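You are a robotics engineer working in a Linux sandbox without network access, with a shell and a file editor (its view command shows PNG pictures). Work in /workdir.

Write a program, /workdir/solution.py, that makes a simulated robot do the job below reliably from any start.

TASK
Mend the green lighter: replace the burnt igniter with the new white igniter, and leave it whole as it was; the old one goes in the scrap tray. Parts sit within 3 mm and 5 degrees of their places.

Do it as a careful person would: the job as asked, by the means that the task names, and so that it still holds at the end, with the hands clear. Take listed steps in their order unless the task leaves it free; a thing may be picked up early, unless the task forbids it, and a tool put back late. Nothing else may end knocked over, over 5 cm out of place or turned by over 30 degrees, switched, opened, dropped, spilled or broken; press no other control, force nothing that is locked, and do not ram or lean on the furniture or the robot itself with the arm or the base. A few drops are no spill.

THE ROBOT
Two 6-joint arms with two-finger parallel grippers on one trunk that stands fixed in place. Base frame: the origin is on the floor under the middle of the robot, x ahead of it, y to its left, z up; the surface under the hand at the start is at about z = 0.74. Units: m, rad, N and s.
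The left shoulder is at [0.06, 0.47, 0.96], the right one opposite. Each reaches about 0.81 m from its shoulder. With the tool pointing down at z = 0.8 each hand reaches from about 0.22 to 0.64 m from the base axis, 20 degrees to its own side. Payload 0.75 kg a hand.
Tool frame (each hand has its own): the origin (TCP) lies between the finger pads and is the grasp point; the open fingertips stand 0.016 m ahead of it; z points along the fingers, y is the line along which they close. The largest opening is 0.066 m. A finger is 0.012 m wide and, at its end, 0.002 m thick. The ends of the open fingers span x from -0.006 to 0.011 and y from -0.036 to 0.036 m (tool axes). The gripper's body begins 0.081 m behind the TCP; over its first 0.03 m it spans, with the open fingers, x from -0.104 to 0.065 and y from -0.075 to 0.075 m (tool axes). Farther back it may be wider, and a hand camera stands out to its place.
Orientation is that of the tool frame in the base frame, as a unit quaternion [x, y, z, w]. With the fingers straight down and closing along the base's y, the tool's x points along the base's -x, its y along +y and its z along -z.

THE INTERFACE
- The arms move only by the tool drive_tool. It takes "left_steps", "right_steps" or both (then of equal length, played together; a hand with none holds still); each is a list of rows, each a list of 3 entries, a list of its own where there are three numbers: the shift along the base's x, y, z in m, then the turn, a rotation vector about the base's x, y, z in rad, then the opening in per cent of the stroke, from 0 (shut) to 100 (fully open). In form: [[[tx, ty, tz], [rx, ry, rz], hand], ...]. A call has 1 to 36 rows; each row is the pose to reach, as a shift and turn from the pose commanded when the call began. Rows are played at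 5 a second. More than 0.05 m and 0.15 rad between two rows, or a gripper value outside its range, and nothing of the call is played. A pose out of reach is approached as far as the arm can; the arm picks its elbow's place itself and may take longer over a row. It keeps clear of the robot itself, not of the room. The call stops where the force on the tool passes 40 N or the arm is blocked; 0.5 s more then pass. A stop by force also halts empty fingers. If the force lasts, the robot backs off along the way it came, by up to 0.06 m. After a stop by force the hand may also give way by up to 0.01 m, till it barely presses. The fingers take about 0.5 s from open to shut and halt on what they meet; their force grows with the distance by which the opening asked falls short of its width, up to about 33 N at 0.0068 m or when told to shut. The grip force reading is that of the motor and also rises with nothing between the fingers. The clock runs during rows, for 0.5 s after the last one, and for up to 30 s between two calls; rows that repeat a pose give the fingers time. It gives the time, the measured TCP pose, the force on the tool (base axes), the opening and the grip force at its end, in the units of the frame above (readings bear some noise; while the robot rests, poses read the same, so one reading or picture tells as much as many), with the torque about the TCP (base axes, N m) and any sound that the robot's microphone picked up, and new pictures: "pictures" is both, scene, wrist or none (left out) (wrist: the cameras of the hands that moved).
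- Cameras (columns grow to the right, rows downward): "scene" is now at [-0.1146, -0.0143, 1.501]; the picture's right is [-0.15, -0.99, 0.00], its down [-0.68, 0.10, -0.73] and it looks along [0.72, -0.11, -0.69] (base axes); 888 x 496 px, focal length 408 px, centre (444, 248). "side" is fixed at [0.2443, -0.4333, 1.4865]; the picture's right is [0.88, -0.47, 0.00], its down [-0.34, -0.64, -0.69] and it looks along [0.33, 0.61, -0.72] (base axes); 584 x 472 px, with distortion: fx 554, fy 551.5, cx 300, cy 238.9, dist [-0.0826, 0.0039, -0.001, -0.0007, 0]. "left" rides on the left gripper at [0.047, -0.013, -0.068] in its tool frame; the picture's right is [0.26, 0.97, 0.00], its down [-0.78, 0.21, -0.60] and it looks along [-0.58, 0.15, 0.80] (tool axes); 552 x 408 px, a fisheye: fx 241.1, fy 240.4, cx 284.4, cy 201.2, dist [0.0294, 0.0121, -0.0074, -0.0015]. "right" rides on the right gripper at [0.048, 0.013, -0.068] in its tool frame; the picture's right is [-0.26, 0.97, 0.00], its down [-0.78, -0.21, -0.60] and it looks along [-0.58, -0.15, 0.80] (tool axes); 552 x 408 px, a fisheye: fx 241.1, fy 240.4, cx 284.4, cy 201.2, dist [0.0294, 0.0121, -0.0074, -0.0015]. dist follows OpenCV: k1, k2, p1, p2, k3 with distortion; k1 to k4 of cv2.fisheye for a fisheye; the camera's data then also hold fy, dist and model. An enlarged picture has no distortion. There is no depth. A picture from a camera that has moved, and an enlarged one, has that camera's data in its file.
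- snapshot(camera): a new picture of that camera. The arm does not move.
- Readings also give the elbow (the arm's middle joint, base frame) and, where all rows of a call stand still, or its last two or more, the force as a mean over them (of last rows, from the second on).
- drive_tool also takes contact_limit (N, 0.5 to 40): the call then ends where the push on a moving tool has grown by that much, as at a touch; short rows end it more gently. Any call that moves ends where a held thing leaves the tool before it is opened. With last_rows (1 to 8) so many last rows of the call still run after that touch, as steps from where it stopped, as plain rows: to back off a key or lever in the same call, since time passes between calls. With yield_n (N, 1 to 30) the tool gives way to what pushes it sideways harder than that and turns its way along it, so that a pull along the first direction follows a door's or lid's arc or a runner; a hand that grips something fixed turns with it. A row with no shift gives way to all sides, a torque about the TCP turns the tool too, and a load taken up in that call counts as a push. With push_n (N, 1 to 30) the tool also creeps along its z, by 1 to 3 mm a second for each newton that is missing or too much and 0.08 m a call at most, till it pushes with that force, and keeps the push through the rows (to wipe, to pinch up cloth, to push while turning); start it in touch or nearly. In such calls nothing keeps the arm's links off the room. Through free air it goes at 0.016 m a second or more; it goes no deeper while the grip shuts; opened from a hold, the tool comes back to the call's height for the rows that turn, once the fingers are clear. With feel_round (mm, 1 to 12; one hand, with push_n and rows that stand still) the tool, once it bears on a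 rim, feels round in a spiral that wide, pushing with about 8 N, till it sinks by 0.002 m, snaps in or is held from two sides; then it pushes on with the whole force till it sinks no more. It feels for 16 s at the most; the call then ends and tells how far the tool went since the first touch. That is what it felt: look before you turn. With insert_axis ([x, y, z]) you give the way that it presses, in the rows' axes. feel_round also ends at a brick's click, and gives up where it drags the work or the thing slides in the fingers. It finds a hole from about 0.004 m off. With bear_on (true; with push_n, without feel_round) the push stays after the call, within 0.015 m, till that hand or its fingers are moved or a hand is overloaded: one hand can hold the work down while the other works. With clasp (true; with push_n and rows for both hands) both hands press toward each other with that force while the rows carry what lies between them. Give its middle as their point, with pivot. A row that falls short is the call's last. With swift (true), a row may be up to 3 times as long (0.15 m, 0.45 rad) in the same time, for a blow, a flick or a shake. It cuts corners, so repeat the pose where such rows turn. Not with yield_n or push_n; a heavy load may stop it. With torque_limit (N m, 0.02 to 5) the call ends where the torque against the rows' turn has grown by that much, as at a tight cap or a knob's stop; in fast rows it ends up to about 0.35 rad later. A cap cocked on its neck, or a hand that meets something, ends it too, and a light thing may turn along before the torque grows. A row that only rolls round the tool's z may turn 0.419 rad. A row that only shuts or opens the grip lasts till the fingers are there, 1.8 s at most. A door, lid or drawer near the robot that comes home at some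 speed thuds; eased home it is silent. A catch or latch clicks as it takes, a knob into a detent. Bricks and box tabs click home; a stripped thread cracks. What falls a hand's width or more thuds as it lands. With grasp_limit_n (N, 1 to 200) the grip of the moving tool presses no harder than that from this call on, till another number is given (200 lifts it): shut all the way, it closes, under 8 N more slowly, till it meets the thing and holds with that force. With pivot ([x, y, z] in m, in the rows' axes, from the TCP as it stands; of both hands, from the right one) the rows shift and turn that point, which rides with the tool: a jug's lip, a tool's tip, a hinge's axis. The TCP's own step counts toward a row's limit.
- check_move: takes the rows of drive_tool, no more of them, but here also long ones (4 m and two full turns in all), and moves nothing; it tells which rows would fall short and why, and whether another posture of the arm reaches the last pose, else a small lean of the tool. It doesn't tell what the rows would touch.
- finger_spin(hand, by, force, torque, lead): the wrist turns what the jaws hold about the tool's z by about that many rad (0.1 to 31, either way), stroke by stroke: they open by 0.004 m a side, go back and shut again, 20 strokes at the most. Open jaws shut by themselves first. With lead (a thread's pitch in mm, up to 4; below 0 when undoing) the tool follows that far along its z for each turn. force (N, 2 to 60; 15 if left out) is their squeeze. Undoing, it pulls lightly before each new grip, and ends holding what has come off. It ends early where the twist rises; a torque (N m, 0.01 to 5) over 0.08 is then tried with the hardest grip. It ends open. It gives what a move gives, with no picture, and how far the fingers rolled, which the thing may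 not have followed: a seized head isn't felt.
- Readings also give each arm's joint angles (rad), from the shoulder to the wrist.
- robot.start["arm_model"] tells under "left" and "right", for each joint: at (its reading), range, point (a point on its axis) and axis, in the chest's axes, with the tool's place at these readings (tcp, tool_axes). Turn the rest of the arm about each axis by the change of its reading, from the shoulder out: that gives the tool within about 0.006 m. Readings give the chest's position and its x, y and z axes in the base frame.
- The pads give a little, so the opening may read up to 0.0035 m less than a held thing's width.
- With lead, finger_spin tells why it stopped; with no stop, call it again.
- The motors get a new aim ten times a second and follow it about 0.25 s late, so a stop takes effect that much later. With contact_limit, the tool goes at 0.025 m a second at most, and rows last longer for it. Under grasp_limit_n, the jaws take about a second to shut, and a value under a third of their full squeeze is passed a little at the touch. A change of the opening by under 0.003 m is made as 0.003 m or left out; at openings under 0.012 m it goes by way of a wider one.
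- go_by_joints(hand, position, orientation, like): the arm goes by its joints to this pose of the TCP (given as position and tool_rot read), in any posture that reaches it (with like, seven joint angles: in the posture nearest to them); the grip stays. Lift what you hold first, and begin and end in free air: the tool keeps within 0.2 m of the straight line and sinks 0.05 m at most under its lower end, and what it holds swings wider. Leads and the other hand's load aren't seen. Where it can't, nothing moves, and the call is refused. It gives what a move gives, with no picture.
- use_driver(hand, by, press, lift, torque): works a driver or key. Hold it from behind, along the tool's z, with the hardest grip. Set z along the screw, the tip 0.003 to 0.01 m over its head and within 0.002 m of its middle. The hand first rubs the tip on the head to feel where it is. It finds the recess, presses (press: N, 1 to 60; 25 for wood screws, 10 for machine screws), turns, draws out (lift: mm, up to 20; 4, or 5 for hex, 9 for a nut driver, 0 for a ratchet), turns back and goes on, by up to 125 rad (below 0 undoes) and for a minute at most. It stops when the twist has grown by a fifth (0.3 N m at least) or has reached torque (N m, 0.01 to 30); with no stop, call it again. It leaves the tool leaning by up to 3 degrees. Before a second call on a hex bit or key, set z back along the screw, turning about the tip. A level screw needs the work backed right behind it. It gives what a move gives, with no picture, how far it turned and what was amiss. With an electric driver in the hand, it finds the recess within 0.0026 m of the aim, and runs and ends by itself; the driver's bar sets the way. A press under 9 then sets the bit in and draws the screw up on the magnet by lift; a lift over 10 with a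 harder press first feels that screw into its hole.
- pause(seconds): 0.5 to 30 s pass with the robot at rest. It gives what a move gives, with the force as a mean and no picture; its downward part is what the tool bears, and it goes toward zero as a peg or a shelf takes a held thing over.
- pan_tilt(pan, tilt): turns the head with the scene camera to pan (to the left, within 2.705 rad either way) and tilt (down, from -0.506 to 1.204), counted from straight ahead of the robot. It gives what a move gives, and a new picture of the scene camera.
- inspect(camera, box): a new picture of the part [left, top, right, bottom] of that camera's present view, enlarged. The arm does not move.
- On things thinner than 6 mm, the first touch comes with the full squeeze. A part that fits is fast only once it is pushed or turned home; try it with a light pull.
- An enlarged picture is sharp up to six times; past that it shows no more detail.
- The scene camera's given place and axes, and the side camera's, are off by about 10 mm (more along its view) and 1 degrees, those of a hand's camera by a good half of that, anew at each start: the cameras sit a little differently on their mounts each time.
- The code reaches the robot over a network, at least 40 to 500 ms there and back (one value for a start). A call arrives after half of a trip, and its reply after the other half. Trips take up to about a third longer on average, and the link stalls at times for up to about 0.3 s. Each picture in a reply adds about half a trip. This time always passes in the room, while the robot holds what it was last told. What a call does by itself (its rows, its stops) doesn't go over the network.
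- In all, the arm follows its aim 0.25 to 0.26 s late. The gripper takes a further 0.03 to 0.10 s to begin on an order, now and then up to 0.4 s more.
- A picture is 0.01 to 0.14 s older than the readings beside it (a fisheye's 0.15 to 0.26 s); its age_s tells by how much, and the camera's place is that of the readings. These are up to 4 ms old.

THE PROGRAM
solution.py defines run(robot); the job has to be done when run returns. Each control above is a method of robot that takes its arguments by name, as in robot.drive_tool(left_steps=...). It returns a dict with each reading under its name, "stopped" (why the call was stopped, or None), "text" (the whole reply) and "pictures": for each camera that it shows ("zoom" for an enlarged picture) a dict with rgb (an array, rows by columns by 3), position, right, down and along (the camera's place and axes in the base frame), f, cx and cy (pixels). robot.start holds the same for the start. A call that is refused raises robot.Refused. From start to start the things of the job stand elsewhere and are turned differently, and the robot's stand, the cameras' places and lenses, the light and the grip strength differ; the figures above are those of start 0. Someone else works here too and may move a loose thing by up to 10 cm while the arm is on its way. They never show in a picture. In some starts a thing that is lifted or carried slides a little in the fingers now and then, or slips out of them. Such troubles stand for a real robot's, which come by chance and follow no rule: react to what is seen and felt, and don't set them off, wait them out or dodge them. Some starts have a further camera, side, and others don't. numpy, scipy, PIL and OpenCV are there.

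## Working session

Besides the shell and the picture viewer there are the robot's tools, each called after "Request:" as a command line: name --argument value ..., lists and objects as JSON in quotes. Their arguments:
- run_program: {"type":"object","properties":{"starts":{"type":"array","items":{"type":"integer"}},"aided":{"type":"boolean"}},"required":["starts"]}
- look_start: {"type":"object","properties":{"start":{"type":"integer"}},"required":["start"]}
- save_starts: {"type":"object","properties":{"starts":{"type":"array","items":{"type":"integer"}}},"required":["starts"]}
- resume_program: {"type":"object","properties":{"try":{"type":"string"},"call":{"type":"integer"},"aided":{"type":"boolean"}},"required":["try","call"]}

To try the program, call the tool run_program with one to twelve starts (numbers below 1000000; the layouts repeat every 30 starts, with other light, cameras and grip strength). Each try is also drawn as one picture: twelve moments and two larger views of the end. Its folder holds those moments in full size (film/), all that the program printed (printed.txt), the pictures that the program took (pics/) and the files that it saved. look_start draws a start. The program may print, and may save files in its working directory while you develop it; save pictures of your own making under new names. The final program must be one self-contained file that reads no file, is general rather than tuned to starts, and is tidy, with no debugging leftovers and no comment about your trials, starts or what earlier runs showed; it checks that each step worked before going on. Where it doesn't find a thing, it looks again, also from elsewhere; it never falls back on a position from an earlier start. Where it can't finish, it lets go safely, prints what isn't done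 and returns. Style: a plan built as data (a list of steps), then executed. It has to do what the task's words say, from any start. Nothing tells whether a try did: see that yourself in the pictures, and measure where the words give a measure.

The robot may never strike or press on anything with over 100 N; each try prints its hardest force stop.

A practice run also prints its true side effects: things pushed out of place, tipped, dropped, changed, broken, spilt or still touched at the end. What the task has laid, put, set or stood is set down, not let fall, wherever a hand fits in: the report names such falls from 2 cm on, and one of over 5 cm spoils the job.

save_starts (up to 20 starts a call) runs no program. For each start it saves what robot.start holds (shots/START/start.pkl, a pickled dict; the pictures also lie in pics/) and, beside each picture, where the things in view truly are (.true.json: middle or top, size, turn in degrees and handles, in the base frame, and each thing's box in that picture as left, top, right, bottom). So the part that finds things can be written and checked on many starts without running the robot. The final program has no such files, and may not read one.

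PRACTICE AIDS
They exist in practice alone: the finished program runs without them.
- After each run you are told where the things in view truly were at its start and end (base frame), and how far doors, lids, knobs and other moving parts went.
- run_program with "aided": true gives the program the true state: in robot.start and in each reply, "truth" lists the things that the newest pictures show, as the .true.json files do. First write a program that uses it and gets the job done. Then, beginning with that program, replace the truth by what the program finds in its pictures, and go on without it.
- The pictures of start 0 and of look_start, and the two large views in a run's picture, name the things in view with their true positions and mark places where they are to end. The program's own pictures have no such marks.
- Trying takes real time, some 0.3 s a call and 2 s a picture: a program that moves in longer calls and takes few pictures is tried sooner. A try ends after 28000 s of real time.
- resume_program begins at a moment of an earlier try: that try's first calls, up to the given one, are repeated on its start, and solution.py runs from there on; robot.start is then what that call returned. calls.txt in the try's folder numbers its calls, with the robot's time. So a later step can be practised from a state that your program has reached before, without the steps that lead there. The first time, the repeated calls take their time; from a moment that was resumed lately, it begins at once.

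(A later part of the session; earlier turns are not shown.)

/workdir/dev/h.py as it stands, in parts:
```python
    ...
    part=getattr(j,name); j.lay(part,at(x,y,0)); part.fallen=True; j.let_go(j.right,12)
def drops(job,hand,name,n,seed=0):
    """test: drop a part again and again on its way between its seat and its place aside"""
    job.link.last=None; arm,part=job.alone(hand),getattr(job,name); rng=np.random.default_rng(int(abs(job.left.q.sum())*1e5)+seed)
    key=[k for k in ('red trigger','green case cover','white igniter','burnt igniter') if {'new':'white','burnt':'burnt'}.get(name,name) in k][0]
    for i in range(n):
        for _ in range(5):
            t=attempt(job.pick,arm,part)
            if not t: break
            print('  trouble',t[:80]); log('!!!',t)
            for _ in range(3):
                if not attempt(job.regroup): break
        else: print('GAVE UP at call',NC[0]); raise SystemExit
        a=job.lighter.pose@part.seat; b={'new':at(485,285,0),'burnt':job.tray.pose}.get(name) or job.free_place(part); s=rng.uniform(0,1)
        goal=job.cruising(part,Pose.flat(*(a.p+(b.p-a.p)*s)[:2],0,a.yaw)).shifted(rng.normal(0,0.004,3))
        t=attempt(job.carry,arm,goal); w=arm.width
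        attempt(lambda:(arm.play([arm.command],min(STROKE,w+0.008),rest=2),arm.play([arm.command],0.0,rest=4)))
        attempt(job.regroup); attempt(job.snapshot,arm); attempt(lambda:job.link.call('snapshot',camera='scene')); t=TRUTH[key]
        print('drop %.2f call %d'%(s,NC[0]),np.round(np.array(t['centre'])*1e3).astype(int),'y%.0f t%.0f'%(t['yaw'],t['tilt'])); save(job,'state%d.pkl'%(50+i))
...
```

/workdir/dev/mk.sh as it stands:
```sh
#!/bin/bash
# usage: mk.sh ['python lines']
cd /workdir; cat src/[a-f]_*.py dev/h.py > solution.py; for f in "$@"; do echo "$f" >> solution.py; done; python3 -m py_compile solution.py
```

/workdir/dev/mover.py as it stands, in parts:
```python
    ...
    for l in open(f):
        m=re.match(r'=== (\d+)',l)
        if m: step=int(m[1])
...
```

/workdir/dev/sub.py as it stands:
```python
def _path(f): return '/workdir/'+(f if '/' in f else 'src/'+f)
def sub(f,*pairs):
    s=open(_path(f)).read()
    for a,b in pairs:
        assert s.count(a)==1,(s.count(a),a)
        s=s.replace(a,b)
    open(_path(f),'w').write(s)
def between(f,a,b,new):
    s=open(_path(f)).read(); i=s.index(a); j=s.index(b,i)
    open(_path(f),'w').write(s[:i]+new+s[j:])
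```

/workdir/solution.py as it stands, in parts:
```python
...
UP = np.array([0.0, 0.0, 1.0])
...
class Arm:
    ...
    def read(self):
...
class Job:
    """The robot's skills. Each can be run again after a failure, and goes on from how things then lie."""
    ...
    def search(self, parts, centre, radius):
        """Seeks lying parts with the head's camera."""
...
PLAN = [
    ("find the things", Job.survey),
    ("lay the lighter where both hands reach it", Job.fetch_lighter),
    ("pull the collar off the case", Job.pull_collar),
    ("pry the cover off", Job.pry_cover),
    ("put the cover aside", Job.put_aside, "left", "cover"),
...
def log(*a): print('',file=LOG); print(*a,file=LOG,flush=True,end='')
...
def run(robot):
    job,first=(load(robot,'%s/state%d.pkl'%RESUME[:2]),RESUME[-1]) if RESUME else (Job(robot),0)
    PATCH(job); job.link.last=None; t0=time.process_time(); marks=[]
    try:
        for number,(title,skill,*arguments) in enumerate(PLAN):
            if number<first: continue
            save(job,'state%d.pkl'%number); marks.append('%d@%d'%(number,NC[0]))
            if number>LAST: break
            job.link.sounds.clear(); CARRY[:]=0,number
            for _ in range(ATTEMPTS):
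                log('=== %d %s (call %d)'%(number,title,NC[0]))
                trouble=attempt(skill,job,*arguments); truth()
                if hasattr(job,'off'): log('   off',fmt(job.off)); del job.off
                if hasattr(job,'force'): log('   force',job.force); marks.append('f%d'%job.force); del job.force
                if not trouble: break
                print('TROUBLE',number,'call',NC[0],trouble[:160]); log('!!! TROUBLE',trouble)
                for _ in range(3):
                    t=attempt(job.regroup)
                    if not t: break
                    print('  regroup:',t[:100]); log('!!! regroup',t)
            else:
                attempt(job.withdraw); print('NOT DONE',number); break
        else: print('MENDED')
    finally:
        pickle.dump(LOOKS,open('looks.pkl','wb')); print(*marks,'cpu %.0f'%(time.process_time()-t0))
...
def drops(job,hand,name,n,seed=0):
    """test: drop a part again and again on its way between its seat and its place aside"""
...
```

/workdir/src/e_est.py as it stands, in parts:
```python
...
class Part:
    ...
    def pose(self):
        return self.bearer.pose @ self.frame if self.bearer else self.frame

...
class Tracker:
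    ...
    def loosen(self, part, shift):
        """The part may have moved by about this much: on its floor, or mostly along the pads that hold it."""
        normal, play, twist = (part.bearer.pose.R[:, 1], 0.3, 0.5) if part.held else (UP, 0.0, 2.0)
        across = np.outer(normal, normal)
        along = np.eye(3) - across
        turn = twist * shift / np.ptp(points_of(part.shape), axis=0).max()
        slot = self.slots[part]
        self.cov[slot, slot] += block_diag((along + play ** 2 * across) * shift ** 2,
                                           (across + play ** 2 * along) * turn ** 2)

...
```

View /tmp/m.png

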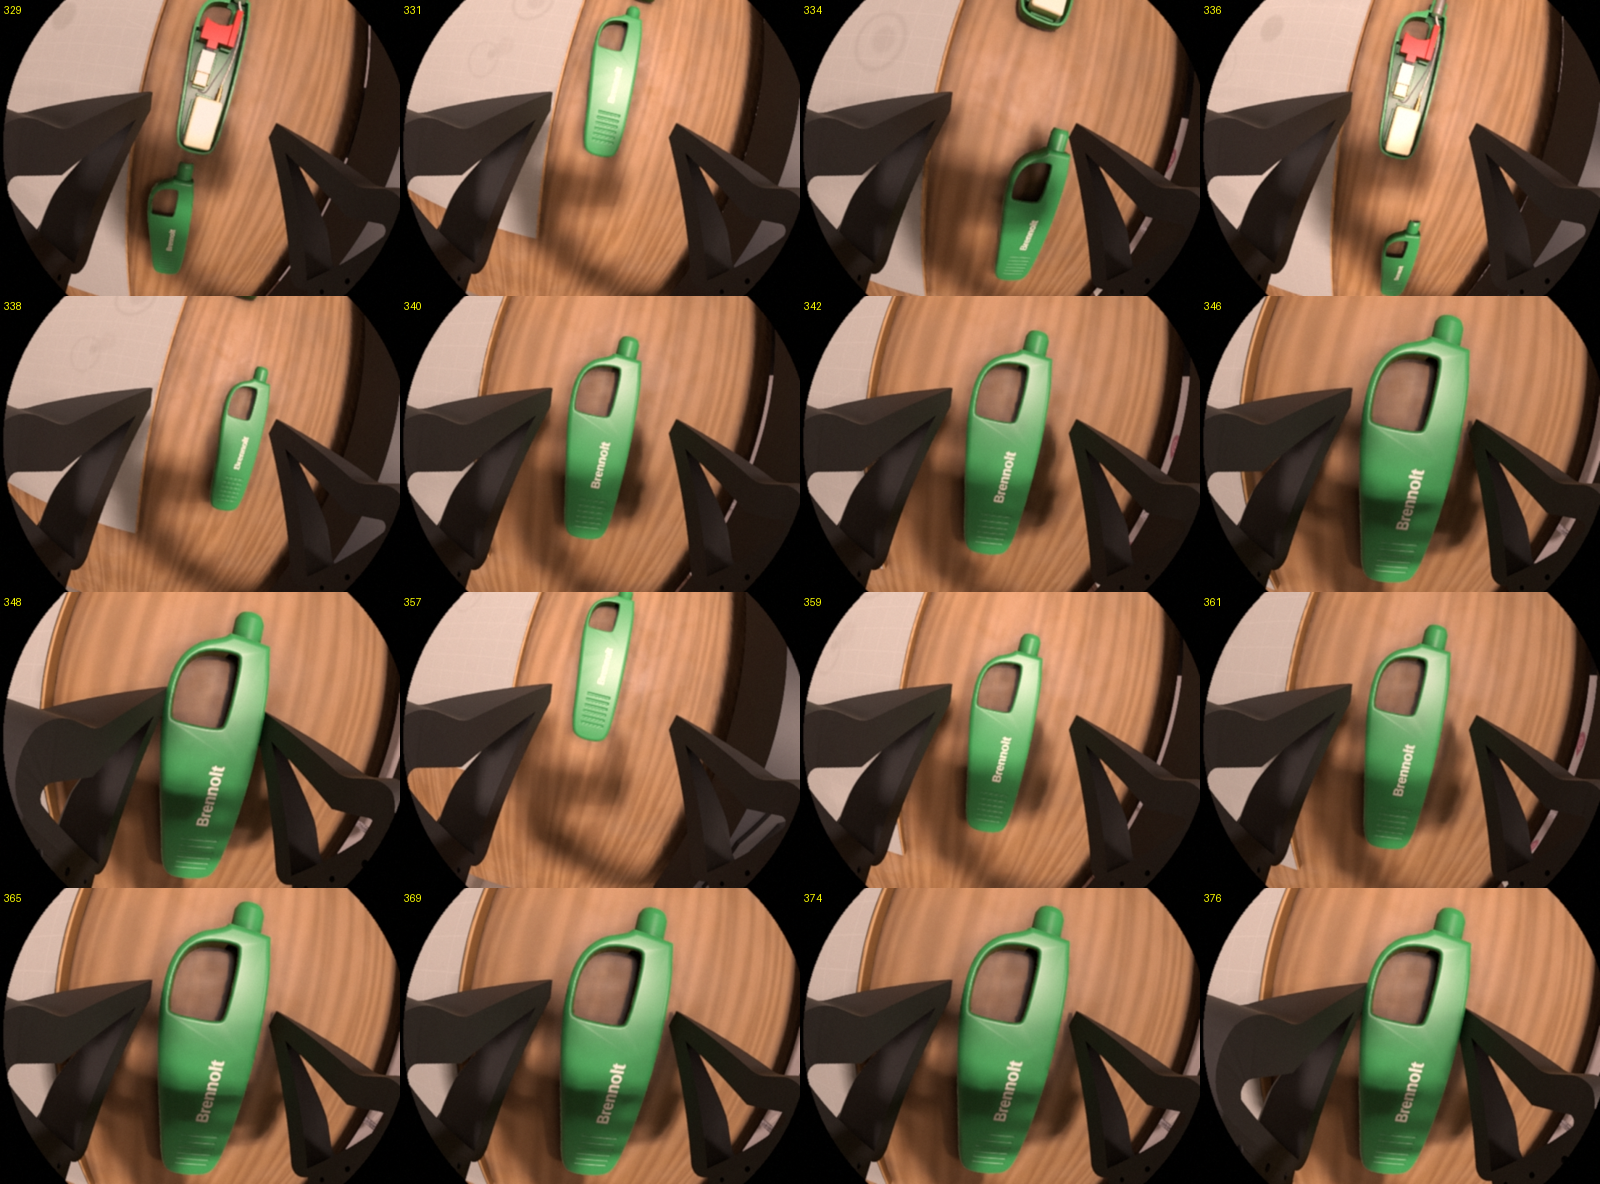

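```bash
cd /workdir; cat dev/show.sh; tail -4 runs/102_start107/solution.py | cut -c1-400; cat runs/102_start107/printed.txt | cut -c1-200; grep -n "fit\[" runs/102_start107/log.txt | grep trigger | head -30 | cut -c1-220; grep -n "TRUTH" runs/102_start107/log.txt | head -3 | cut -c1-400
```

```text
show () 
{ 
    awk -v a=$2 -v b=$3 '{ if (match($0,/#[0-9]+/)) n=substr($0,RSTART+1,RLENGTH-1)+0; if (n>=a && n<=b) print }' runs/$1/log.txt | grep -v "board r" | cut -c1-${4:-175}
}
    t=[v for k,v in TRUTH.items() if {'new':'white'}.get(part.name.split()[0],part.name.split()[0]) in k][0]; print('  toppled',np.round(np.array(t['centre'])*1e3).astype(int),'y%.0f t%.0f'%(t['yaw'],t['tilt']))
Job.topple=topple
LAST=5
RESUME=[('097_start106',52,5),('097_start107',55,5),('097_start109',50,5),('097_start120',53,5)]
resumed ('097_start107', 55, 5)
TROUBLE 5 call 360 the trigger isn't where it should be
  toppled [386 -46 756] y-144 t90
TROUBLE 5 call 388 the trigger isn't where it should be
  toppled [398 -54 756] y-137 t90
TROUBLE 5 call 430 the trigger isn't between the jaws
  toppled [391 -50 754] y-75 t24
5@342 6@487 cpu 84
15:    fit[3] #348 R trigger r4 NO 0.53 n55 chi0 d[-0.0 0.0 0.0 0.0 0.0 0.0] tipd[0.0 0.0 0.0] 
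16:    fit[4] #348 R trigger r11 NO 0.53 n55 chi0 d[-0.0 0.0 0.0 0.0 0.0 0.0] tipd[0.0 0.0 0.0] 
17:    fit[5] #348 R trigger r24 NO 0.23 n26 chi8 d[-0.0 0.0 0.0 0.0 0.0 0.0] tipd[0.0 0.0 0.0] 
36:    fit[10] #358 R trigger r4 NO 0.55 n57 chi1 d[-0.0 -0.0 0.0 0.0 -0.0 0.0] tipd[0.0 0.0 0.0] 
37:    fit[11] #358 R trigger r11 NO 0.55 n58 chi1 d[-0.0 -0.0 0.0 0.0 -0.0 0.0] tipd[0.0 0.0 0.0] 
38:    fit[12] #358 R trigger r24 ok 0.61 n81 chi57 d[-9.2 18.9 -4.5 39.9 18.7 -0.5] tipd[0.1 -0.2 0.1] [384.5 -23.4 740.5][43.9 -27.5 107.6]
40:    fit[13] #360 R trigger r4 NO 0.17 n19 chi1 d[-0.0 0.0 -0.0 0.0 -0.0 -0.0] tipd[0.0 0.0 0.0] 
41:    fit[14] #360 R trigger r11 NO 0.54 n58 chi5 d[-0.0 0.0 -0.0 0.0 -0.0 -0.0] tipd[0.0 0.0 0.0] 
42:    fit[15] #360 R trigger r24 NO 0.21 n24 chi1 d[-0.0 0.0 -0.0 0.0 -0.0 -0.0] tipd[0.0 0.0 0.0] 
84:    fit[23] #386 R trigger r4 NO 0.62 n61 chi1 d[-0.0 -0.0 0.0 0.0 0.0 0.0] tipd[0.0 0.0 0.0] 
85:    fit[24] #386 R trigger r11 ok 0.61 n62 chi1 d[-2.1 1.6 4.8 1.1 1.0 0.0] tipd[0.1 -0.2 -0.3] [404.9 -51.0 749.5][1.7 -0.6 121.8]
87:    fit[25] #388 R trigger r4 NO 0.39 n54 chi4 d[0.0 0.0 0.0 -0.0 0.0 0.0] tipd[0.0 0.0 0.0] 
88:    fit[26] #388 R trigger r11 NO 0.43 n59 chi6 d[0.0 0.0 0.0 -0.0 0.0 0.0] tipd[0.0 0.0 0.0] 
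89:    fit[27] #388 R trigger r24 NO 0.34 n47 chi1 d[0.0 0.0 0.0 -0.0 0.0 0.0] tipd[0.0 0.0 0.0] 
104:    fit[29] #400 R trigger r4 NO 0.46 n63 chi0 d[0.0 -0.0 0.0 -0.0 0.0 0.0] tipd[0.0 0.0 0.0] 
105:    fit[30] #400 R trigger r11 NO 0.44 n61 chi10 d[0.0 -0.0 0.0 -0.0 0.0 0.0] tipd[0.0 0.0 0.0] 
106:    fit[31] #400 R trigger r24 ok 0.65 n90 chi56 d[19.5 -13.3 -6.8 -28.8 -40.3 -4.1] tipd[-0.3 1.0 2.0] [389.9 -79.7 729.2][-9.7 -50.2 -50.0]
136:    fit[43] #421 R trigger r4 ok 0.82 n125 chi3 d[-4.5 0.6 -1.4 -1.4 9.2 -0.1] tipd[0.3 -0.1 -0.0] [353.8 -69.6 743.6][-1.4 9.2 -0.1]
138:    fit[44] #423 R trigger r4 NO 0.64 n91 chi1 d[-0.0 -0.0 0.0 -0.0 0.0 0.0] tipd[0.0 0.0 0.0] 
139:    fit[45] #423 R trigger r11 ok 0.64 n91 chi0 d[-0.3 0.9 0.7 -0.9 0.1 1.5] tipd[-0.0 -0.0 -0.1] [353.5 -68.7 744.2][-2.4 9.3 1.3]
142:    fit[47] #425 R trigger r4 NO 0.62 n95 chi0 d[-0.0 0.0 0.0 0.0 0.0 -0.0] tipd[0.0 0.0 0.0] 
143:    fit[48] #425 R trigger r11 ok 0.63 n96 chi0 d[0.4 0.0 0.1 -0.6 0.6 0.7] tipd[-0.0 0.0 0.1] [353.8 -68.7 744.3][-3.0 9.9 2.0]
148:    fit[50] #429 R trigger r4 ok 0.77 n117 chi8 d[-1.0 -0.1 -1.2 0.6 6.5 1.2] tipd[0.1 0.1 0.5] [352.7 -68.7 743.6][-2.4 16.3 3.4]
168:    fit[53] #445 R trigger r4 NO 0.57 n86 chi3 d[0.0 0.0 -0.0 0.0 -0.0 -0.0] tipd[0.0 0.0 0.0] 
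169:    fit[54] #445 R trigger r11 NO 0.58 n88 chi4 d[0.0 0.0 -0.0 0.0 -0.0 -0.0] tipd[0.0 0.0 0.0] 
170:    fit[55] #445 R trigger r24 NO 0.59 n90 chi3 d[0.0 0.0 -0.0 0.0 -0.0 -0.0] tipd[0.0 0.0 0.0] 
172:    fit[56] #445 R trigger r4 NO 0.59 n89 chi1 d[0.0 -0.0 0.0 0.0 -0.0 -0.0] tipd[0.0 0.0 0.0] 
173:    fit[57] #445 R trigger r11 NO 0.59 n90 chi0 d[0.0 -0.0 0.0 0.0 -0.0 -0.0] tipd[0.0 0.0 0.0] 
174:    fit[58] #445 R trigger r24 NO 0.59 n90 chi0 d[0.0 -0.0 0.0 0.0 -0.0 -0.0] tipd[0.0 0.0 0.0] 
178:    fit[60] #447 R trigger r4 NO 0.66 n100 chi2 d[0.0 -0.0 -0.0 0.0 0.0 -0.0] tipd[0.0 0.0 0.0] 
43:   TRUTH gas tank [377 71 752] y-98 t0 | white ign [485 285 757] y-90 t0 | red trigg [373 -33 756] y-151 t90 | green cas [369 208 746] y-90 t0 | nose coll [348 -129 752] y-7 t90 | burnt ign [384 25 755] y-97 t0 | green lig [369 -37 749] y-98 t0 | scrap tra [485 -135 762] y-90 t0 |
53:   TRUTH gas tank [381 56 752] y-92 t0 | white ign [485 285 757] y-90 t0 | red trigg [386 -46 756] y-144 t90 | green cas [369 208 746] y-90 t0 | nose coll [371 -131 752] y175 t90 | burnt ign [392 11 755] y-92 t0 | green lig [383 -52 749] y-92 t0 | scrap tra [485 -135 762] y-90 t0 |
90:   TRUTH gas tank [381 56 752] y-92 t0 | white ign [485 285 757] y-90 t0 | red trigg [386 -46 756] y-144 t90 | green cas [369 208 746] y-90 t0 | nose coll [371 -131 752] y175 t90 | burnt ign [392 11 755] y-92 t0 | green lig [383 -52 749] y-92 t0 | scrap tra [485 -135 762] y-90 t0 |
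```

```bash
cd /workdir; python3 - <<'EOF'
import glob,re
rows=[]
for f in sorted(glob.glob('runs/*/log.txt')):
    run=f.split('/')[1]
    if int(run[:3])<60: continue
    sol=open(f.replace('log.txt','solution.py')).read()[-1500:]
    if 'drops(s' in sol.split('Job.topple')[-1] or run[:3] in('097','098','099','100','101','102'): continue
    L=open(f).read().split('\n'); step=None
    for i,l in enumerate(L):
        m=re.match(r'=== (\d+)',l)
        if m: step=int(m.group(1))
        if '!!! TROUBLE' in l and ('left the tool' in l or 'slipped' in l):
            prev=[x for x in L[max(0,i-14):i] if x.startswith('  #')]
            tips=[re.search(r'#(\d+) t\d+ (\w) n(\d+) tip(\[.*?\])',x).groups() for x in prev[-3:]]
            print(run,step,[(t[1],t[3]) for t in tips], re.search(r'row \d+',l).group(0) if 'row' in l else 'slipped')
EOF
```

```text
060_start17 1 [('L', '[446.9 76.3 769.8]'), ('L', '[447.1 77.4 776.4]'), ('L', '[449.0 75.8 795.2]')] row 2
065_start33 11 [('L', '[381.6 3.9 750.1]'), ('L', '[381.9 4.7 757.8]'), ('L', '[381.4 4.6 792.1]')] row 3
068_start38 8 [('R', '[283.0 -256.5 766.2]'), ('R', '[282.3 -254.4 800.4]'), ('R', '[356.8 -32.8 821.2]')] row 11
070_start40 3 [('R', '[359.8 -84.7 758.9]'), ('L', '[373.6 -24.4 772.4]'), ('L', '[368.8 -20.7 792.5]')] row 2
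070_start40 4 [('L', '[370.9 -23.5 769.5]'), ('L', '[370.9 -23.3 787.3]'), ('L', '[372.4 72.9 795.3]')] row 6
070_start40 9 [('L', '[375.8 175.2 759.6]'), ('L', '[373.1 175.5 789.7]'), ('L', '[403.2 87.1 788.2]')] row 5
076_start47 3 [('R', '[351.8 -94.9 758.0]'), ('R', '[351.8 -94.9 758.0]'), ('R', '[351.0 -96.0 769.8]')] row 2
076_start62 1 [('L', '[571.9 200.5 758.0]'), ('L', '[571.0 200.8 763.6]'), ('L', '[573.4 199.5 791.2]')] row 3
076_start62 3 [('L', '[367.6 -26.8 771.3]'), ('L', '[363.7 -20.8 790.9]'), ('R', '[354.7 -87.7 759.0]')] row 2
076_start63 3 [('L', '[372.4 -23.3 790.9]'), ('R', '[361.3 -89.2 757.5]'), ('R', '[361.4 -89.2 757.7]')] row 5
076_start64 1 [('L', '[568.5 199.7 767.2]'), ('L', '[569.0 200.4 789.2]'), ('L', '[498.6 135.3 794.4]')] row 5
076_start64 1 [('L', '[542.2 176.8 769.6]'), ('L', '[543.6 176.9 794.1]'), ('L', '[543.0 175.6 796.5]')] row 1
077_start69 1 [('L', '[575.3 202.0 765.0]'), ('L', '[575.2 202.1 786.1]'), ('L', '[513.6 143.4 794.4]')] row 4
077_start69 9 [('L', '[402.9 82.9 784.3]'), ('L', '[431.2 0.0 787.4]'), ('L', '[371.8 -20.5 792.6]')] row 4
077_start69 9 [('L', '[373.2 -13.4 761.0]'), ('L', '[372.7 -14.1 769.3]'), ('L', '[374.1 -15.1 789.0]')] row 2
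082_start74 3 [('L', '[364.0 -23.9 767.8]'), ('L', '[361.7 -22.4 791.3]'), ('R', '[348.9 -85.6 759.7]')] row 2
083_start79 4 [('R', '[355.6 -88.4 791.5]'), ('R', '[334.7 -291.3 911.5]'), ('L', '[369.8 75.7 795.9]')] row 5
084_start96 8 [('R', '[372.1 -223.5 796.3]'), ('R', '[370.7 -154.4 791.7]'), ('R', '[371.4 -149.5 791.9]')] row 1
090_start96 8 [('R', '[391.5 -88.4 764.5]'), ('R', '[393.0 -89.1 797.0]'), ('R', '[369.0 -11.1 794.2]')] row 5
096_start100 3 [('L', '[374.1 -28.6 781.4]'), ('L', '[367.5 -22.6 789.9]'), ('R', '[355.9 -86.9 758.5]')] row 3
104_start127 3 [('L', '[366.7 -25.0 771.5]'), ('L', '[364.1 -21.8 790.1]'), ('R', '[351.4 -86.9 758.3]')] row 2
104_start128 8 [('R', '[374.5 -214.7 757.0]'), ('R', '[375.2 -213.6 765.9]'), ('R', '[374.8 -214.4 799.5]')] row 3
```

```bash
cd /workdir; tail -12 runs/097_start105/solution.py | cut -c1-300; cat > /tmp/e.py <<'EOF'
exec(open('/workdir/dev/sub.py').read())
sub('dev/h.py',('def drops(job,hand,name,n,seed=0):','def drops(job,hand,name,n,seed=0,span=(0,1)):'),('s=rng.uniform(0,1)','s=rng.uniform(*span)'))
sub('src/e_est.py',
('''        """The part may have moved by about this much: on its floor, or mostly along the pads that hold it."""
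        normal, play, twist = (part.bearer.pose.R[:, 1], 0.3, 0.5) if part.held else (UP, 0.0, 2.0)
''','''        """The part may have moved by about this much: mostly along its floor, or along the pads that hold it."""
        normal, play, twist = (part.bearer.pose.R[:, 1], 0.3, 0.5) if part.held else (UP, 0.7 * part.fallen, 2.0)
'''))
EOF
python3 /tmp/e.py; ls runs/104_start131/*.pkl; tail -1 runs/104_start131/printed.txt; tail -1 runs/104_start132/printed.txt; tail -1 runs/104_start127/printed.txt; tail -1 runs/104_start128/printed.txt
```

```text
        attempt(lambda:(arm.play([arm.command],min(STROKE,w+0.008),rest=2),arm.play([arm.command],0.0,rest=4)))
        attempt(job.regroup); attempt(job.snapshot,arm); attempt(lambda:job.link.call('snapshot',camera='scene')); t=TRUTH[key]
        print('drop %.2f call %d'%(s,NC[0]),np.round(np.array(t['centre'])*1e3).astype(int),'y%.0f t%.0f'%(t['yaw'],t['tilt'])); save(job,'state%d.pkl'%(50+i))
LAST=5
_aside=Job.put_aside
def put_aside(s,hand,name):
    if name=='trigger' and not hasattr(s,'dropped'):
        s.dropped=True
        try: drops(s,hand,name,8)
        except SystemExit: return
    _aside(s,hand,name)
PLAN[5]=(PLAN[5][0],put_aside,*PLAN[5][2:])
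runs/104_start131/looks.pkl
runs/104_start131/state0.pkl
runs/104_start131/state1.pkl
runs/104_start131/state10.pkl
runs/104_start131/state11.pkl
runs/104_start131/state12.pkl
runs/104_start131/state2.pkl
runs/104_start131/state3.pkl
runs/104_start131/state4.pkl
runs/104_start131/state5.pkl
runs/104_start131/state6.pkl
runs/104_start131/state7.pkl
runs/104_start131/state8.pkl
runs/104_start131/state9.pkl
0@0 1@12 2@46 f18 3@97 f6 4@140 5@152 6@179 7@208 8@247 9@280 f8 10@366 f24 11@445 12@472 cpu 21
0@0 1@12 2@38 f12 3@95 f12 4@144 5@156 6@183 7@212 8@243 9@276 f16 10@331 f12 11@394 12@433 cpu 22
0@0 1@12 2@38 f22 3@97 f8 4@140 5@165 6@192 7@222 8@253 9@284 f10 10@328 f18 11@397 12@425 cpu 20
0@0 1@12 2@38 f20 3@91 f8 4@124 5@135 6@162 7@193 8@226 9@285 f14 10@332 f14 11@393 12@420 cpu 25
```

```bash
cd /workdir; cat > dev/drop5.txt <<'EOF'
LAST=5
_aside=Job.put_aside
def put_aside(s,hand,name):
    if name=='trigger' and not hasattr(s,'dropped'):
        s.dropped=True
        try: drops(s,hand,name,7,span=(0,0.16))
        except SystemExit: return
    _aside(s,hand,name)
PLAN[5]=(PLAN[5][0],put_aside,*PLAN[5][2:])
EOF
bash dev/mk.sh "$(cat dev/drop5.txt)"; tail -3 solution.py
```

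```text
        except SystemExit: return
    _aside(s,hand,name)
PLAN[5]=(PLAN[5][0],put_aside,*PLAN[5][2:])
```

Request:
run_program --starts '[133,134,135,136,137,138]' --aided true

```text
start 133: the program ran to its end; ended at 459 s after 323 calls; force stops 0; side effects: gl shell was pushed out of place; picture: runs/105_start133/film.png
truly, at the start (base frame, m): white igniter middle [0.485, 0.285, 0.757], turned -90.0 degrees; red trigger middle [0.574, 0.172, 0.764], turned -90.0 degrees; green case cover middle [0.572, 0.202, 0.771], turned -90.0 degrees; nose collar middle [0.565, 0.116, 0.764], turned 88.0 degrees; scrap tray top [0.485, -0.135, 0.755], turned -90.0 degrees; scrap tray middle [0.485, -0.135, 0.762], turned -90.0 degrees; gas lighter board middle [0.555, 0.12, 0.745], turned -90.0 degrees; green lighter middle [0.572, 0.146, 0.76], turned -90.0 degrees
truly, at the end (base frame, m): gas tank middle [0.356, 0.08, 0.752], turned -100.0 degrees; white igniter middle [0.485, 0.285, 0.757], turned -90.0 degrees; red trigger middle [0.352, -0.017, 0.754], turned -100.0 degrees; green case cover middle [0.376, 0.213, 0.746], turned -89.0 degrees; nose collar middle [0.312, -0.154, 0.752], turned -10.0 degrees; burnt igniter middle [0.36, 0.034, 0.755], turned -100.0 degrees; scrap tray top [0.485, -0.135, 0.755], turned -90.0 degrees; green lighter middle [0.343, -0.028, 0.749], turned -100.0 degrees; scrap tray middle [0.485, -0.135, 0.762], turned -90.0 degrees; gas lighter board middle [0.555, 0.12, 0.745], turned -90.0 degrees
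drop 0.01 call 163 [369 -13 759] y-94 t14
drop 0.05 call 190 [367 -14 756] y-93 t7
drop 0.15 call 213 [373 -26 754] y-90 t26
  trouble the trigger isn't between the jaws
  trouble the trigger isn't between the jaws
  trouble the trigger isn't between the jaws
  trouble the trigger isn't between the jaws
  trouble the trigger isn't between the jaws
GAVE UP at call 323
0@0 1@12 2@39 f18 3@94 f8 4@127 5@139 6@323 cpu 39

start 134: the program ran to its end; ended at 326 s after 250 calls; force stops 0; side effects: gl shell was pushed out of place; picture: runs/105_start134/film.png
truly, at the start (base frame, m): white igniter middle [0.485, 0.284, 0.757], turned -90.0 degrees; green case cover middle [0.572, 0.202, 0.771], turned -90.0 degrees; nose collar middle [0.565, 0.116, 0.764], turned 88.0 degrees; scrap tray top [0.485, -0.135, 0.755], turned -90.0 degrees; green lighter middle [0.572, 0.146, 0.76], turned -90.0 degrees; gas lighter board middle [0.555, 0.12, 0.745], turned -90.0 degrees; scrap tray middle [0.485, -0.135, 0.762], turned -90.0 degrees
truly, at the end (base frame, m): gas tank middle [0.363, 0.062, 0.752], turned -92.0 degrees; white igniter middle [0.485, 0.284, 0.757], turned -90.0 degrees; red trigger middle [0.377, -0.041, 0.76], turned -92.0 degrees; green case cover middle [0.375, 0.202, 0.746], turned -90.0 degrees; nose collar middle [0.355, -0.165, 0.752], turned -2.0 degrees; burnt igniter middle [0.374, 0.017, 0.755], turned -92.0 degrees; scrap tray top [0.485, -0.135, 0.755], turned -90.0 degrees; green lighter middle [0.366, -0.046, 0.749], turned -92.0 degrees; scrap tray middle [0.485, -0.135, 0.762], turned -90.0 degrees; gas lighter board middle [0.555, 0.12, 0.745], turned -90.0 degrees; gas lighter leaflet middle [0.801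, 0.083, 0.873], turned -91.0 degrees
drop 0.02 call 175 [374 -29 759] y-92 t0
drop 0.10 call 210 [377 -41 760] y-92 t40
  trouble the trigger isn't where it should be
  trouble the trigger isn't where it should be
  trouble the trigger isn't where it should be
  trouble the trigger isn't where it should be
  trouble the trigger isn't where it should be
GAVE UP at call 250
0@0 1@12 2@39 f18 3@98 f8 4@135 5@147 6@250 cpu 76

start 135: the program ran to its end; ended at 345 s after 308 calls; force stops 1, the hardest at 40 N; side effects: gl shell was pushed out of place; picture: runs/105_start135/film.png
truly, at the start (base frame, m): white igniter middle [0.485, 0.284, 0.757], turned -90.0 degrees; red trigger middle [0.575, 0.171, 0.764], turned -90.0 degrees; green case cover middle [0.572, 0.202, 0.771], turned -90.0 degrees; nose collar middle [0.565, 0.116, 0.764], turned 88.0 degrees; scrap tray top [0.485, -0.135, 0.755], turned -90.0 degrees; scrap tray middle [0.485, -0.135, 0.762], turned -90.0 degrees; gas lighter board middle [0.555, 0.12, 0.745], turned -90.0 degrees; green lighter middle [0.572, 0.146, 0.76], turned -90.0 degrees
truly, at the end (base frame, m): gas tank middle [0.355, 0.076, 0.752], turned -106.0 degrees; white igniter middle [0.485, 0.284, 0.757], turned -90.0 degrees; red trigger middle [0.341, -0.021, 0.754], turned -106.0 degrees; green case cover middle [0.371, 0.207, 0.746], turned -88.0 degrees; nose collar middle [0.291, -0.147, 0.752], turned -15.0 degrees; burnt igniter middle [0.355, 0.03, 0.755], turned -107.0 degrees; scrap tray top [0.485, -0.135, 0.755], turned -90.0 degrees; green lighter middle [0.33, -0.03, 0.749], turned -106.0 degrees; scrap tray middle [0.485, -0.135, 0.762], turned -90.0 degrees; gas lighter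 board middle [0.555, 0.12, 0.745], turned -90.0 degrees
drop 0.09 call 166 [364 -30 754] y-94 t26
  trouble the trigger isn't between the jaws
  trouble the trigger isn't between the jaws
  trouble the trigger isn't between the jaws
  trouble the trigger isn't between the jaws
  trouble the trigger isn't between the jaws
GAVE UP at call 308
0@0 1@12 2@38 f18 3@97 f4 4@130 5@142 6@308 cpu 32

start 136: the program ran to its end; ended at 330 s after 290 calls; force stops 0; side effects: gl shell was pushed out of place; picture: runs/105_start136/film.png
truly, at the start (base frame, m): white igniter middle [0.485, 0.284, 0.757], turned -90.0 degrees; red trigger middle [0.575, 0.171, 0.764], turned -90.0 degrees; green case cover middle [0.572, 0.202, 0.771], turned -90.0 degrees; nose collar middle [0.565, 0.116, 0.764], turned 88.0 degrees; scrap tray top [0.485, -0.135, 0.755], turned -90.0 degrees; scrap tray middle [0.485, -0.135, 0.762], turned -90.0 degrees; gas lighter board middle [0.555, 0.12, 0.745], turned -90.0 degrees; green lighter middle [0.572, 0.146, 0.76], turned -90.0 degrees
truly, at the end (base frame, m): gas tank middle [0.359, 0.077, 0.752], turned -102.0 degrees; white igniter middle [0.485, 0.284, 0.757], turned -90.0 degrees; red trigger middle [0.353, -0.02, 0.754], turned -102.0 degrees; green case cover middle [0.374, 0.216, 0.746], turned -90.0 degrees; nose collar middle [0.305, -0.155, 0.752], turned -12.0 degrees; burnt igniter middle [0.362, 0.031, 0.755], turned -102.0 degrees; scrap tray top [0.485, -0.135, 0.755], turned -90.0 degrees; green lighter middle [0.342, -0.03, 0.749], turned -102.0 degrees; scrap tray middle [0.485, -0.135, 0.762], turned -90.0 degrees; gas lighter board middle [0.555, 0.12, 0.745], turned -90.0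 degrees
drop 0.07 call 174 [367 -27 754] y-89 t26
  trouble the trigger isn't where it should be
  trouble the trigger isn't between the jaws
  trouble the trigger isn't between the jaws
  trouble the trigger isn't between the jaws
  trouble the trigger isn't between the jaws
GAVE UP at call 290
0@0 1@12 2@38 f24 3@95 f10 4@138 5@150 6@290 cpu 31

start 137: the program ran to its end; ended at 312 s after 258 calls; force stops 0; side effects: gl shell was pushed out of place; picture: runs/105_start137/film.png
truly, at the start (base frame, m): white igniter middle [0.485, 0.284, 0.757], turned -90.0 degrees; red trigger middle [0.575, 0.171, 0.764], turned -90.0 degrees; green case cover middle [0.572, 0.202, 0.771], turned -90.0 degrees; nose collar middle [0.565, 0.116, 0.764], turned 88.0 degrees; scrap tray top [0.485, -0.135, 0.755], turned -90.0 degrees; scrap tray middle [0.485, -0.135, 0.762], turned -90.0 degrees; gas lighter board middle [0.555, 0.12, 0.745], turned -90.0 degrees; green lighter middle [0.572, 0.146, 0.76], turned -90.0 degrees
truly, at the end (base frame, m): gas tank middle [0.368, 0.087, 0.752], turned -95.0 degrees; white igniter middle [0.485, 0.284, 0.757], turned -90.0 degrees; red trigger middle [0.374, -0.008, 0.754], turned -94.0 degrees; green case cover middle [0.371, 0.22, 0.746], turned -89.0 degrees; nose collar middle [0.35, -0.151, 0.752], turned -4.0 degrees; burnt igniter middle [0.376, 0.042, 0.755], turned -95.0 degrees; scrap tray top [0.485, -0.135, 0.755], turned -90.0 degrees; green lighter middle [0.365, -0.021, 0.749], turned -95.0 degrees; scrap tray middle [0.485, -0.135, 0.762], turned -90.0 degrees; gas lighter board middle [0.555, 0.12, 0.745], turned -90.0 degrees; gas lighter leaflet middle [0.819, 0.103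, 0.873], turned -91.0 degrees
drop 0.10 call 166 [375 -18 754] y-89 t25
  trouble the trigger slipped out of the fingers
  trouble the trigger isn't between the jaws
  trouble the trigger isn't between the jaws
  trouble the trigger isn't between the jaws
  trouble the trigger isn't between the jaws
GAVE UP at call 258
0@0 1@12 2@39 f14 3@90 f4 4@131 5@142 6@258 cpu 31

start 138: the program ran to its end; ended at 560 s after 439 calls; force stops 0; side effects: gl shell was pushed out of place; picture: runs/105_start138/film.png
truly, at the start (base frame, m): white igniter middle [0.485, 0.284, 0.757], turned -90.0 degrees; red trigger middle [0.575, 0.171, 0.764], turned -90.0 degrees; green case cover middle [0.572, 0.202, 0.771], turned -90.0 degrees; nose collar middle [0.565, 0.116, 0.764], turned 88.0 degrees; scrap tray top [0.485, -0.135, 0.755], turned -90.0 degrees; scrap tray middle [0.485, -0.135, 0.762], turned -90.0 degrees; gas lighter board middle [0.555, 0.12, 0.745], turned -90.0 degrees; green lighter middle [0.572, 0.146, 0.76], turned -90.0 degrees
truly, at the end (base frame, m): gas tank middle [0.366, 0.057, 0.752], turned -105.0 degrees; white igniter middle [0.485, 0.284, 0.757], turned -90.0 degrees; red trigger middle [0.357, -0.038, 0.754], turned -104.0 degrees; green case cover middle [0.378, 0.196, 0.746], turned -90.0 degrees; nose collar middle [0.308, -0.179, 0.752], turned 167.0 degrees; burnt igniter middle [0.367, 0.011, 0.755], turned -104.0 degrees; scrap tray top [0.486, -0.135, 0.755], turned -90.0 degrees; green lighter middle [0.346, -0.05, 0.749], turned -104.0 degrees; scrap tray middle [0.486, -0.135, 0.762], turned -90.0 degrees; gas lighter board middle [0.555, 0.12, 0.745], turned -90.0 degrees; gas lighter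 leaflet middle [0.807, 0.042, 0.873], turned -90.0 degrees
drop 0.09 call 172 [363 -34 755] y-113 t23
  trouble the trigger isn't where it should be
drop 0.13 call 236 [377 -38 755] y-76 t30
  trouble the trigger isn't where it should be
  trouble the trigger isn't between the jaws
  trouble the trigger isn't between the jaws
  trouble the trigger isn't between the jaws
drop 0.09 call 341 [371 -42 755] y-101 t22
  trouble the trigger isn't between the jaws
  trouble the trigger isn't between the jaws
  trouble the trigger isn't between the jaws
  trouble the trigger isn't between the jaws
  trouble the trigger isn't between the jaws
GAVE UP at call 439
0@0 1@12 2@38 f16 3@91 f12 4@136 5@148 6@439 cpu 77
```

```bash
cd /workdir; . dev/show.sh; show 105_start135 166 200 200
```

```text
  #167 t181 R n3 tip[360.2 -65.9 848.8] F[6 8 -3] w65.9  e[-1 -24 10 7 2 -15] miss [3.3 1.3 3.8 0.4 -0.4 -0.4] 
    seek trigger 0.00 None
    seek trigger 0.75 [360.2 -58.1 745.0][0.0 0.0 -3.3]
    fit[74] #168 R trigger r4 NO 0.69 n105 chi3 d[0.0 -0.0 0.0 0.0 0.0 0.0] tipd[0.0 0.0 0.0] 
    fit[75] #168 R trigger r11 ok 0.70 n106 chi3 d[-5.0 -1.3 5.3 -5.8 9.7 -2.3] tipd[0.2 0.0 -0.1] [355.5 -59.3 750.1][-6.1 9.5 -5.6]
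  #169 t186 R n4 tip[363.5 -25.6 811.1] F[-8 -10 1] w40.9  e[2 7 -6 2 7 -3] miss [0.1 1.7 -1.3 0.2 -0.2 0.4] 
    fit[76] #170 R trigger r4 NO 0.60 n84 chi2 d[0.0 0.0 0.0 -0.0 -0.0 -0.0] tipd[0.0 0.0 0.0] 
    fit[77] #170 R trigger r11 ok 0.60 n85 chi0 d[1.3 0.2 0.4 -2.6 4.3 3.2] tipd[-0.1 -0.0 -0.0] [356.7 -59.1 750.5][-9.1 13.5 -2.4]
  #171 t187 R n2 tip[363.9 -27.7 786.3] F[-10 -10 2] w40.9  e[-1 12 -18 3 14 -5] miss [-0.4 -1.5 -0.7 0.1 0.0 -0.2] 
    fit[79] #172 R trigger r4 ok 0.78 n109 chi5 d[-0.2 -0.5 0.3 -2.9 7.8 1.3] tipd[-0.0 0.1 0.2] [357.0 -59.5 751.1][-12.1 21.1 -0.9]
  #173 t189 R n3 tip[364.7 -26.9 771.7] F[-10 -11 2] w40.9  e[0 10 -13 4 8 3] miss [0.3 -0.9 -0.0 -0.0 0.0 0.3] 
  #174 t190 R n2 tip[364.5 -26.2 762.9] F[-8 -10 3] w40.9  e[5 8 -9 3 -2 -3] miss [0.0 -0.3 0.2 -0.1 0.3 -0.1] touch
  #175 t191 R n2 tip[363.1 -26.6 758.6] F[1 1 3] w40.9  e[5 9 5 0 -2 -2] miss [-1.3 -0.6 -0.1 -0.1 0.5 -0.0] touch
    fit[81] #176 R trigger r4 ok 0.77 n117 chi4 d[-2.2 -0.1 -3.6 1.2 1.8 -0.7] tipd[0.2 0.2 0.8] [355.0 -59.5 748.2][-10.9 22.9 -1.2]
  #177 t192 R n2 tip[361.6 -27.1 763.5] F[9 10 -5] w40.9  e[-1 -36 2 3 13 -6] miss [-1.5 -0.9 -5.9 -0.4 0.4 -0.3] 
  #178 t193 R n2 tip[365.5 -23.2 763.8] F[-11 -11 2] w40.9  e[-1 2 0 2 4 -6] miss [2.4 3.1 3.4 0.5 -0.3 -0.1] touch
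  #179 t194 R n2 tip[363.5 -25.4 759.0] F[3 2 4] w40.9  e[-1 4 10 2 -2 -8] miss [0.3 0.9 2.6 0.0 0.1 -0.0] touch
    fit[83] #180 R trigger r4 ok 0.82 n125 chi3 d[-3.0 0.9 -0.9 1.2 1.0 -1.8] tipd[0.2 -0.0 0.1] [352.1 -58.7 747.4][-9.3 24.1 -2.6]
  #181 t195 R n2 tip[362.3 -25.1 768.1] F[12 13 -5] w40.9  e[-2 -44 17 7 -1 -6] miss [0.8 0.7 -1.1 -0.3 0.1 0.0] 
  #182 t196 R n2 tip[360.7 -27.5 761.9] F[0 1 2] w40.9  e[0 4 1 5 3 -5] miss [-0.8 -1.6 1.7 -0.0 0.1 0.0] touch
  #183 t197 R n2 tip[361.7 -25.9 760.6] F[-9 -10 2] w40.9  e[5 9 -17 2 5 -2] miss [0.2 -0.1 4.5 0.4 -0.2 0.1] touch
    fit[85] #184 R trigger r4 ok 0.85 n129 chi3 d[-2.6 1.5 -0.4 2.1 0.4 -2.0] tipd[0.1 -0.1 0.0] [349.7 -57.3 747.1][-6.8 24.7 -4.1]
  #185 t198 R n2 tip[361.0 -24.9 772.9] F[11 10 -4] w40.9  e[0 -36 10 3 1 -6] miss [0.7 0.2 3.0 0.2 -0.0 -0.1] 
  #186 t199 R n2 tip[360.4 -26.5 762.5] F[-4 -5 2] w40.9  e[6 5 5 3 1 -6] miss [0.1 -1.3 1.6 0.0 0.1 -0.1] touch
  #187 t200 R n2 tip[362.5 -23.9 761.6] F[-2 -3 3] w40.9  e[5 5 -2 4 -1 -9] miss [2.3 1.3 4.6 0.3 -0.4 -0.0] touch
    fit[87] #188 R trigger r4 ok 0.88 n133 chi2 d[-2.1 0.8 -1.0 1.8 -0.0 -1.8] tipd[0.1 0.0 0.2] [347.8 -56.5 746.2][-4.6 24.8 -5.5]
  #189 t201 R n2 tip[356.4 -25.7 771.8] F[11 10 -5] w40.9  e[0 -36 8 6 0 -10] miss [-0.1 -1.0 0.5 -0.2 0.1 -0.1] 
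  #190 t202 R n2 tip[358.0 -23.7 765.7] F[-8 -9 3] w40.9  e[6 6 -7 3 1 -10] miss [1.6 1.0 3.4 0.3 -0.2 -0.2] touch
  #191 t203 R n2 tip[358.6 -23.0 762.4] F[-4 -5 3] w40.9  e[5 7 -5 1 2 -7] miss [2.1 1.7 4.1 0.5 -0.4 -0.1] touch
    fit[89] #192 R trigger r4 ok 0.88 n134 chi5 d[-3.6 0.0 -0.6 0.7 -0.9 -1.8] tipd[0.3 0.1 0.2] [344.5 -56.4 745.7][-3.4 24.0 -7.1]
  #193 t204 R n2 tip[359.8 -25.6 768.3] F[10 10 -5] w40.9  e[-1 -38 8 4 4 1] miss [0.1 0.3 -0.7 0.2 -0.2 0.2] 
  #194 t205 R n2 tip[361.3 -24.9 763.0] F[-4 -5 3] w40.9  e[0 8 -12 4 10 -6] miss [1.7 1.0 3.1 0.3 -0.5 -0.3] touch
  #195 t206 R n2 tip[360.0 -24.4 758.8] F[-9 -6 3] w40.9  e[-1 7 -13 -2 14 -4] miss [0.4 1.5 2.8 0.4 -0.2 -0.3] touch
    fit[91] #196 R trigger r4 ok 0.84 n128 chi1 d[-1.0 0.8 -0.9 1.6 0.3 -1.1] tipd[0.1 0.0 0.1] [343.6 -55.6 744.9][-1.6 24.5 -7.9]
  #197 t207 R n2 tip[358.1 -25.6 767.1] F[8 9 -4] w40.9  e[-4 -40 8 10 5 -7] miss [-1.3 0.1 -1.8 -0.3 -0.1 0.2] 
  #198 t208 R n2 tip[359.9 -24.1 763.8] F[-8 -7 3] w40.9  e[-3 6 -9 7 4 -8] miss [0.5 1.6 3.9 0.3 -0.3 -0.1] touch
  #199 t209 R n2 tip[360.1 -24.2 759.3] F[-6 -6 4] w40.9  e[-3 6 -8 6 6 -7] miss [0.8 1.5 3.4 0.3 -0.3 -0.1] touch
    fit[93] #200 R trigger r4 ok 0.89 n136 chi1 d[-0.9 0.4 -0.7 1.7 -0.2 -1.1] tipd[0.1 0.0 0.1] [342.7 -55.2 744.3][0.4 24.4 -8.6]
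```

```bash
cd /workdir; python3 dev/ov.py 105_start135 3 1.0 75f 79f 81f 75 79 81; cat dev/ov.py | head -40
```

```text
"""python3 dev/ov.py run cols scale fit-idx...   (overlay of logged fits -> /tmp/m.png)"""
import sys,glob,json,pickle
for f in sorted(glob.glob('/workdir/src/[a-f]_*.py')): exec(open(f).read())
np.set_printoptions(precision=4, suppress=True, linewidth=170)
def load(run):
    dd=glob.glob('/workdir/runs/%s*'%run)[0]; L=pickle.load(open(dd+'/looks.pkl','rb')); J=[(f,json.load(open(f))) for f in sorted(glob.glob(dd+'/pics/*[t].json'))]; k=0
    for l in L:
        for j in range(k,len(J)):
            if J[j][0].endswith(l['hand']+'.json') and np.allclose(J[j][1]['position'],l['position'],atol=1e-6): l['file']=J[j][0].replace('.json','.png'); l['data']=J[j][1]; k=j; break
    return L
def pic(l):
    p=Picture(dict(l['data'],rgb=cv2.imread(l['file'])[:,:,::-1])); p.pose=Pose(*l['cam']); p.clear=np.unpackbits(l['clear'])[:p.clear.size].reshape(p.clear.shape); return p
def shape(l): return [Edges(*e) for e in l['shape']]
def draw(p,sets,s=2,crop=True):
    im=cv2.resize(p.rgb.astype(np.uint8),None,fx=s,fy=s,interpolation=cv2.INTER_CUBIC); U=[]
    for shape,pose in sets:
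        for e in shape:
            X,sl,off,f=p.measure(e,pose,2); U+=list(p.project(X))
            for u,o,ff in zip(p.project(X),off,f): cv2.circle(im,tuple(np.round(((u+0.5)*s-0.5)*8).astype(int).tolist()),8,(255,255,0) if ff and abs(o)<1 else (255,0,255),-1,cv2.LINE_AA,3)
    if crop and U:
        a=(np.maximum(np.min(U,0)-40,0)*s).astype(int); b=((np.max(U,0)+40)*s).astype(int); im=im[a[1]:b[1],a[0]:b[0]]
    return np.ascontiguousarray(im)
def top(p,pose,x0,x1,y0,y1,z,res):
    X,Y=np.meshgrid(np.arange(x1,x0,-res),np.arange(y1,y0,-res),indexing='ij')
    uv=p.project(pose(np.stack([X,Y,np.full_like(X,z,dtype=float)],-1)*MM)).astype(np.float32)
    im=cv2.remap(p.rgb,uv[...,0],uv[...,1],cv2.INTER_CUBIC).clip(0,255).astype(np.uint8)
    for y in range(int(np.ceil(y0/10))*10,int(y1)+1,10): c=int((y1-y)/res); cv2.line(im,(c,0),(c,10),(255,255,0),1); cv2.putText(im,str(y),(c+2,22),0,0.4,(255,255,0),1)
    for x in range(int(np.ceil(x0/5))*5,int(x1)+1,5): r=int((x1-x)/res); cv2.line(im,(0,r),(10,r),(255,255,0),1); cv2.putText(im,str(x),(12,r+4),0,0.4,(255,255,0),1)
    return im
def sheet(ims,cols,out='/tmp/m.png'):
    h=max(i.shape[0] for i in ims); w=max(i.shape[1] for i in ims); ims=[np.pad(i,((0,h-i.shape[0]),(0,w-i.shape[1]),(0,0))) for i in ims]
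    while len(ims)%cols: ims.append(ims[0]*0)
    cv2.imwrite(out,np.vstack([np.hstack(ims[i:i+cols]) for i in range(0,len(ims),cols)])[:,:,::-1])
if __name__=='__main__' and len(sys.argv)>4:
    L=load(sys.argv[1]); ims=[]
    for i in sys.argv[4:]:
        l=L[int(i.rstrip('f'))]; im=draw(pic(l),[(shape(l),Pose(*l['pose']))],float(sys.argv[3]),not i.endswith('f')); cv2.putText(im,i,(4,14),0,0.5,(0,255,255),1); ims.append(im)
    sheet(ims,int(sys.argv[2]))
```

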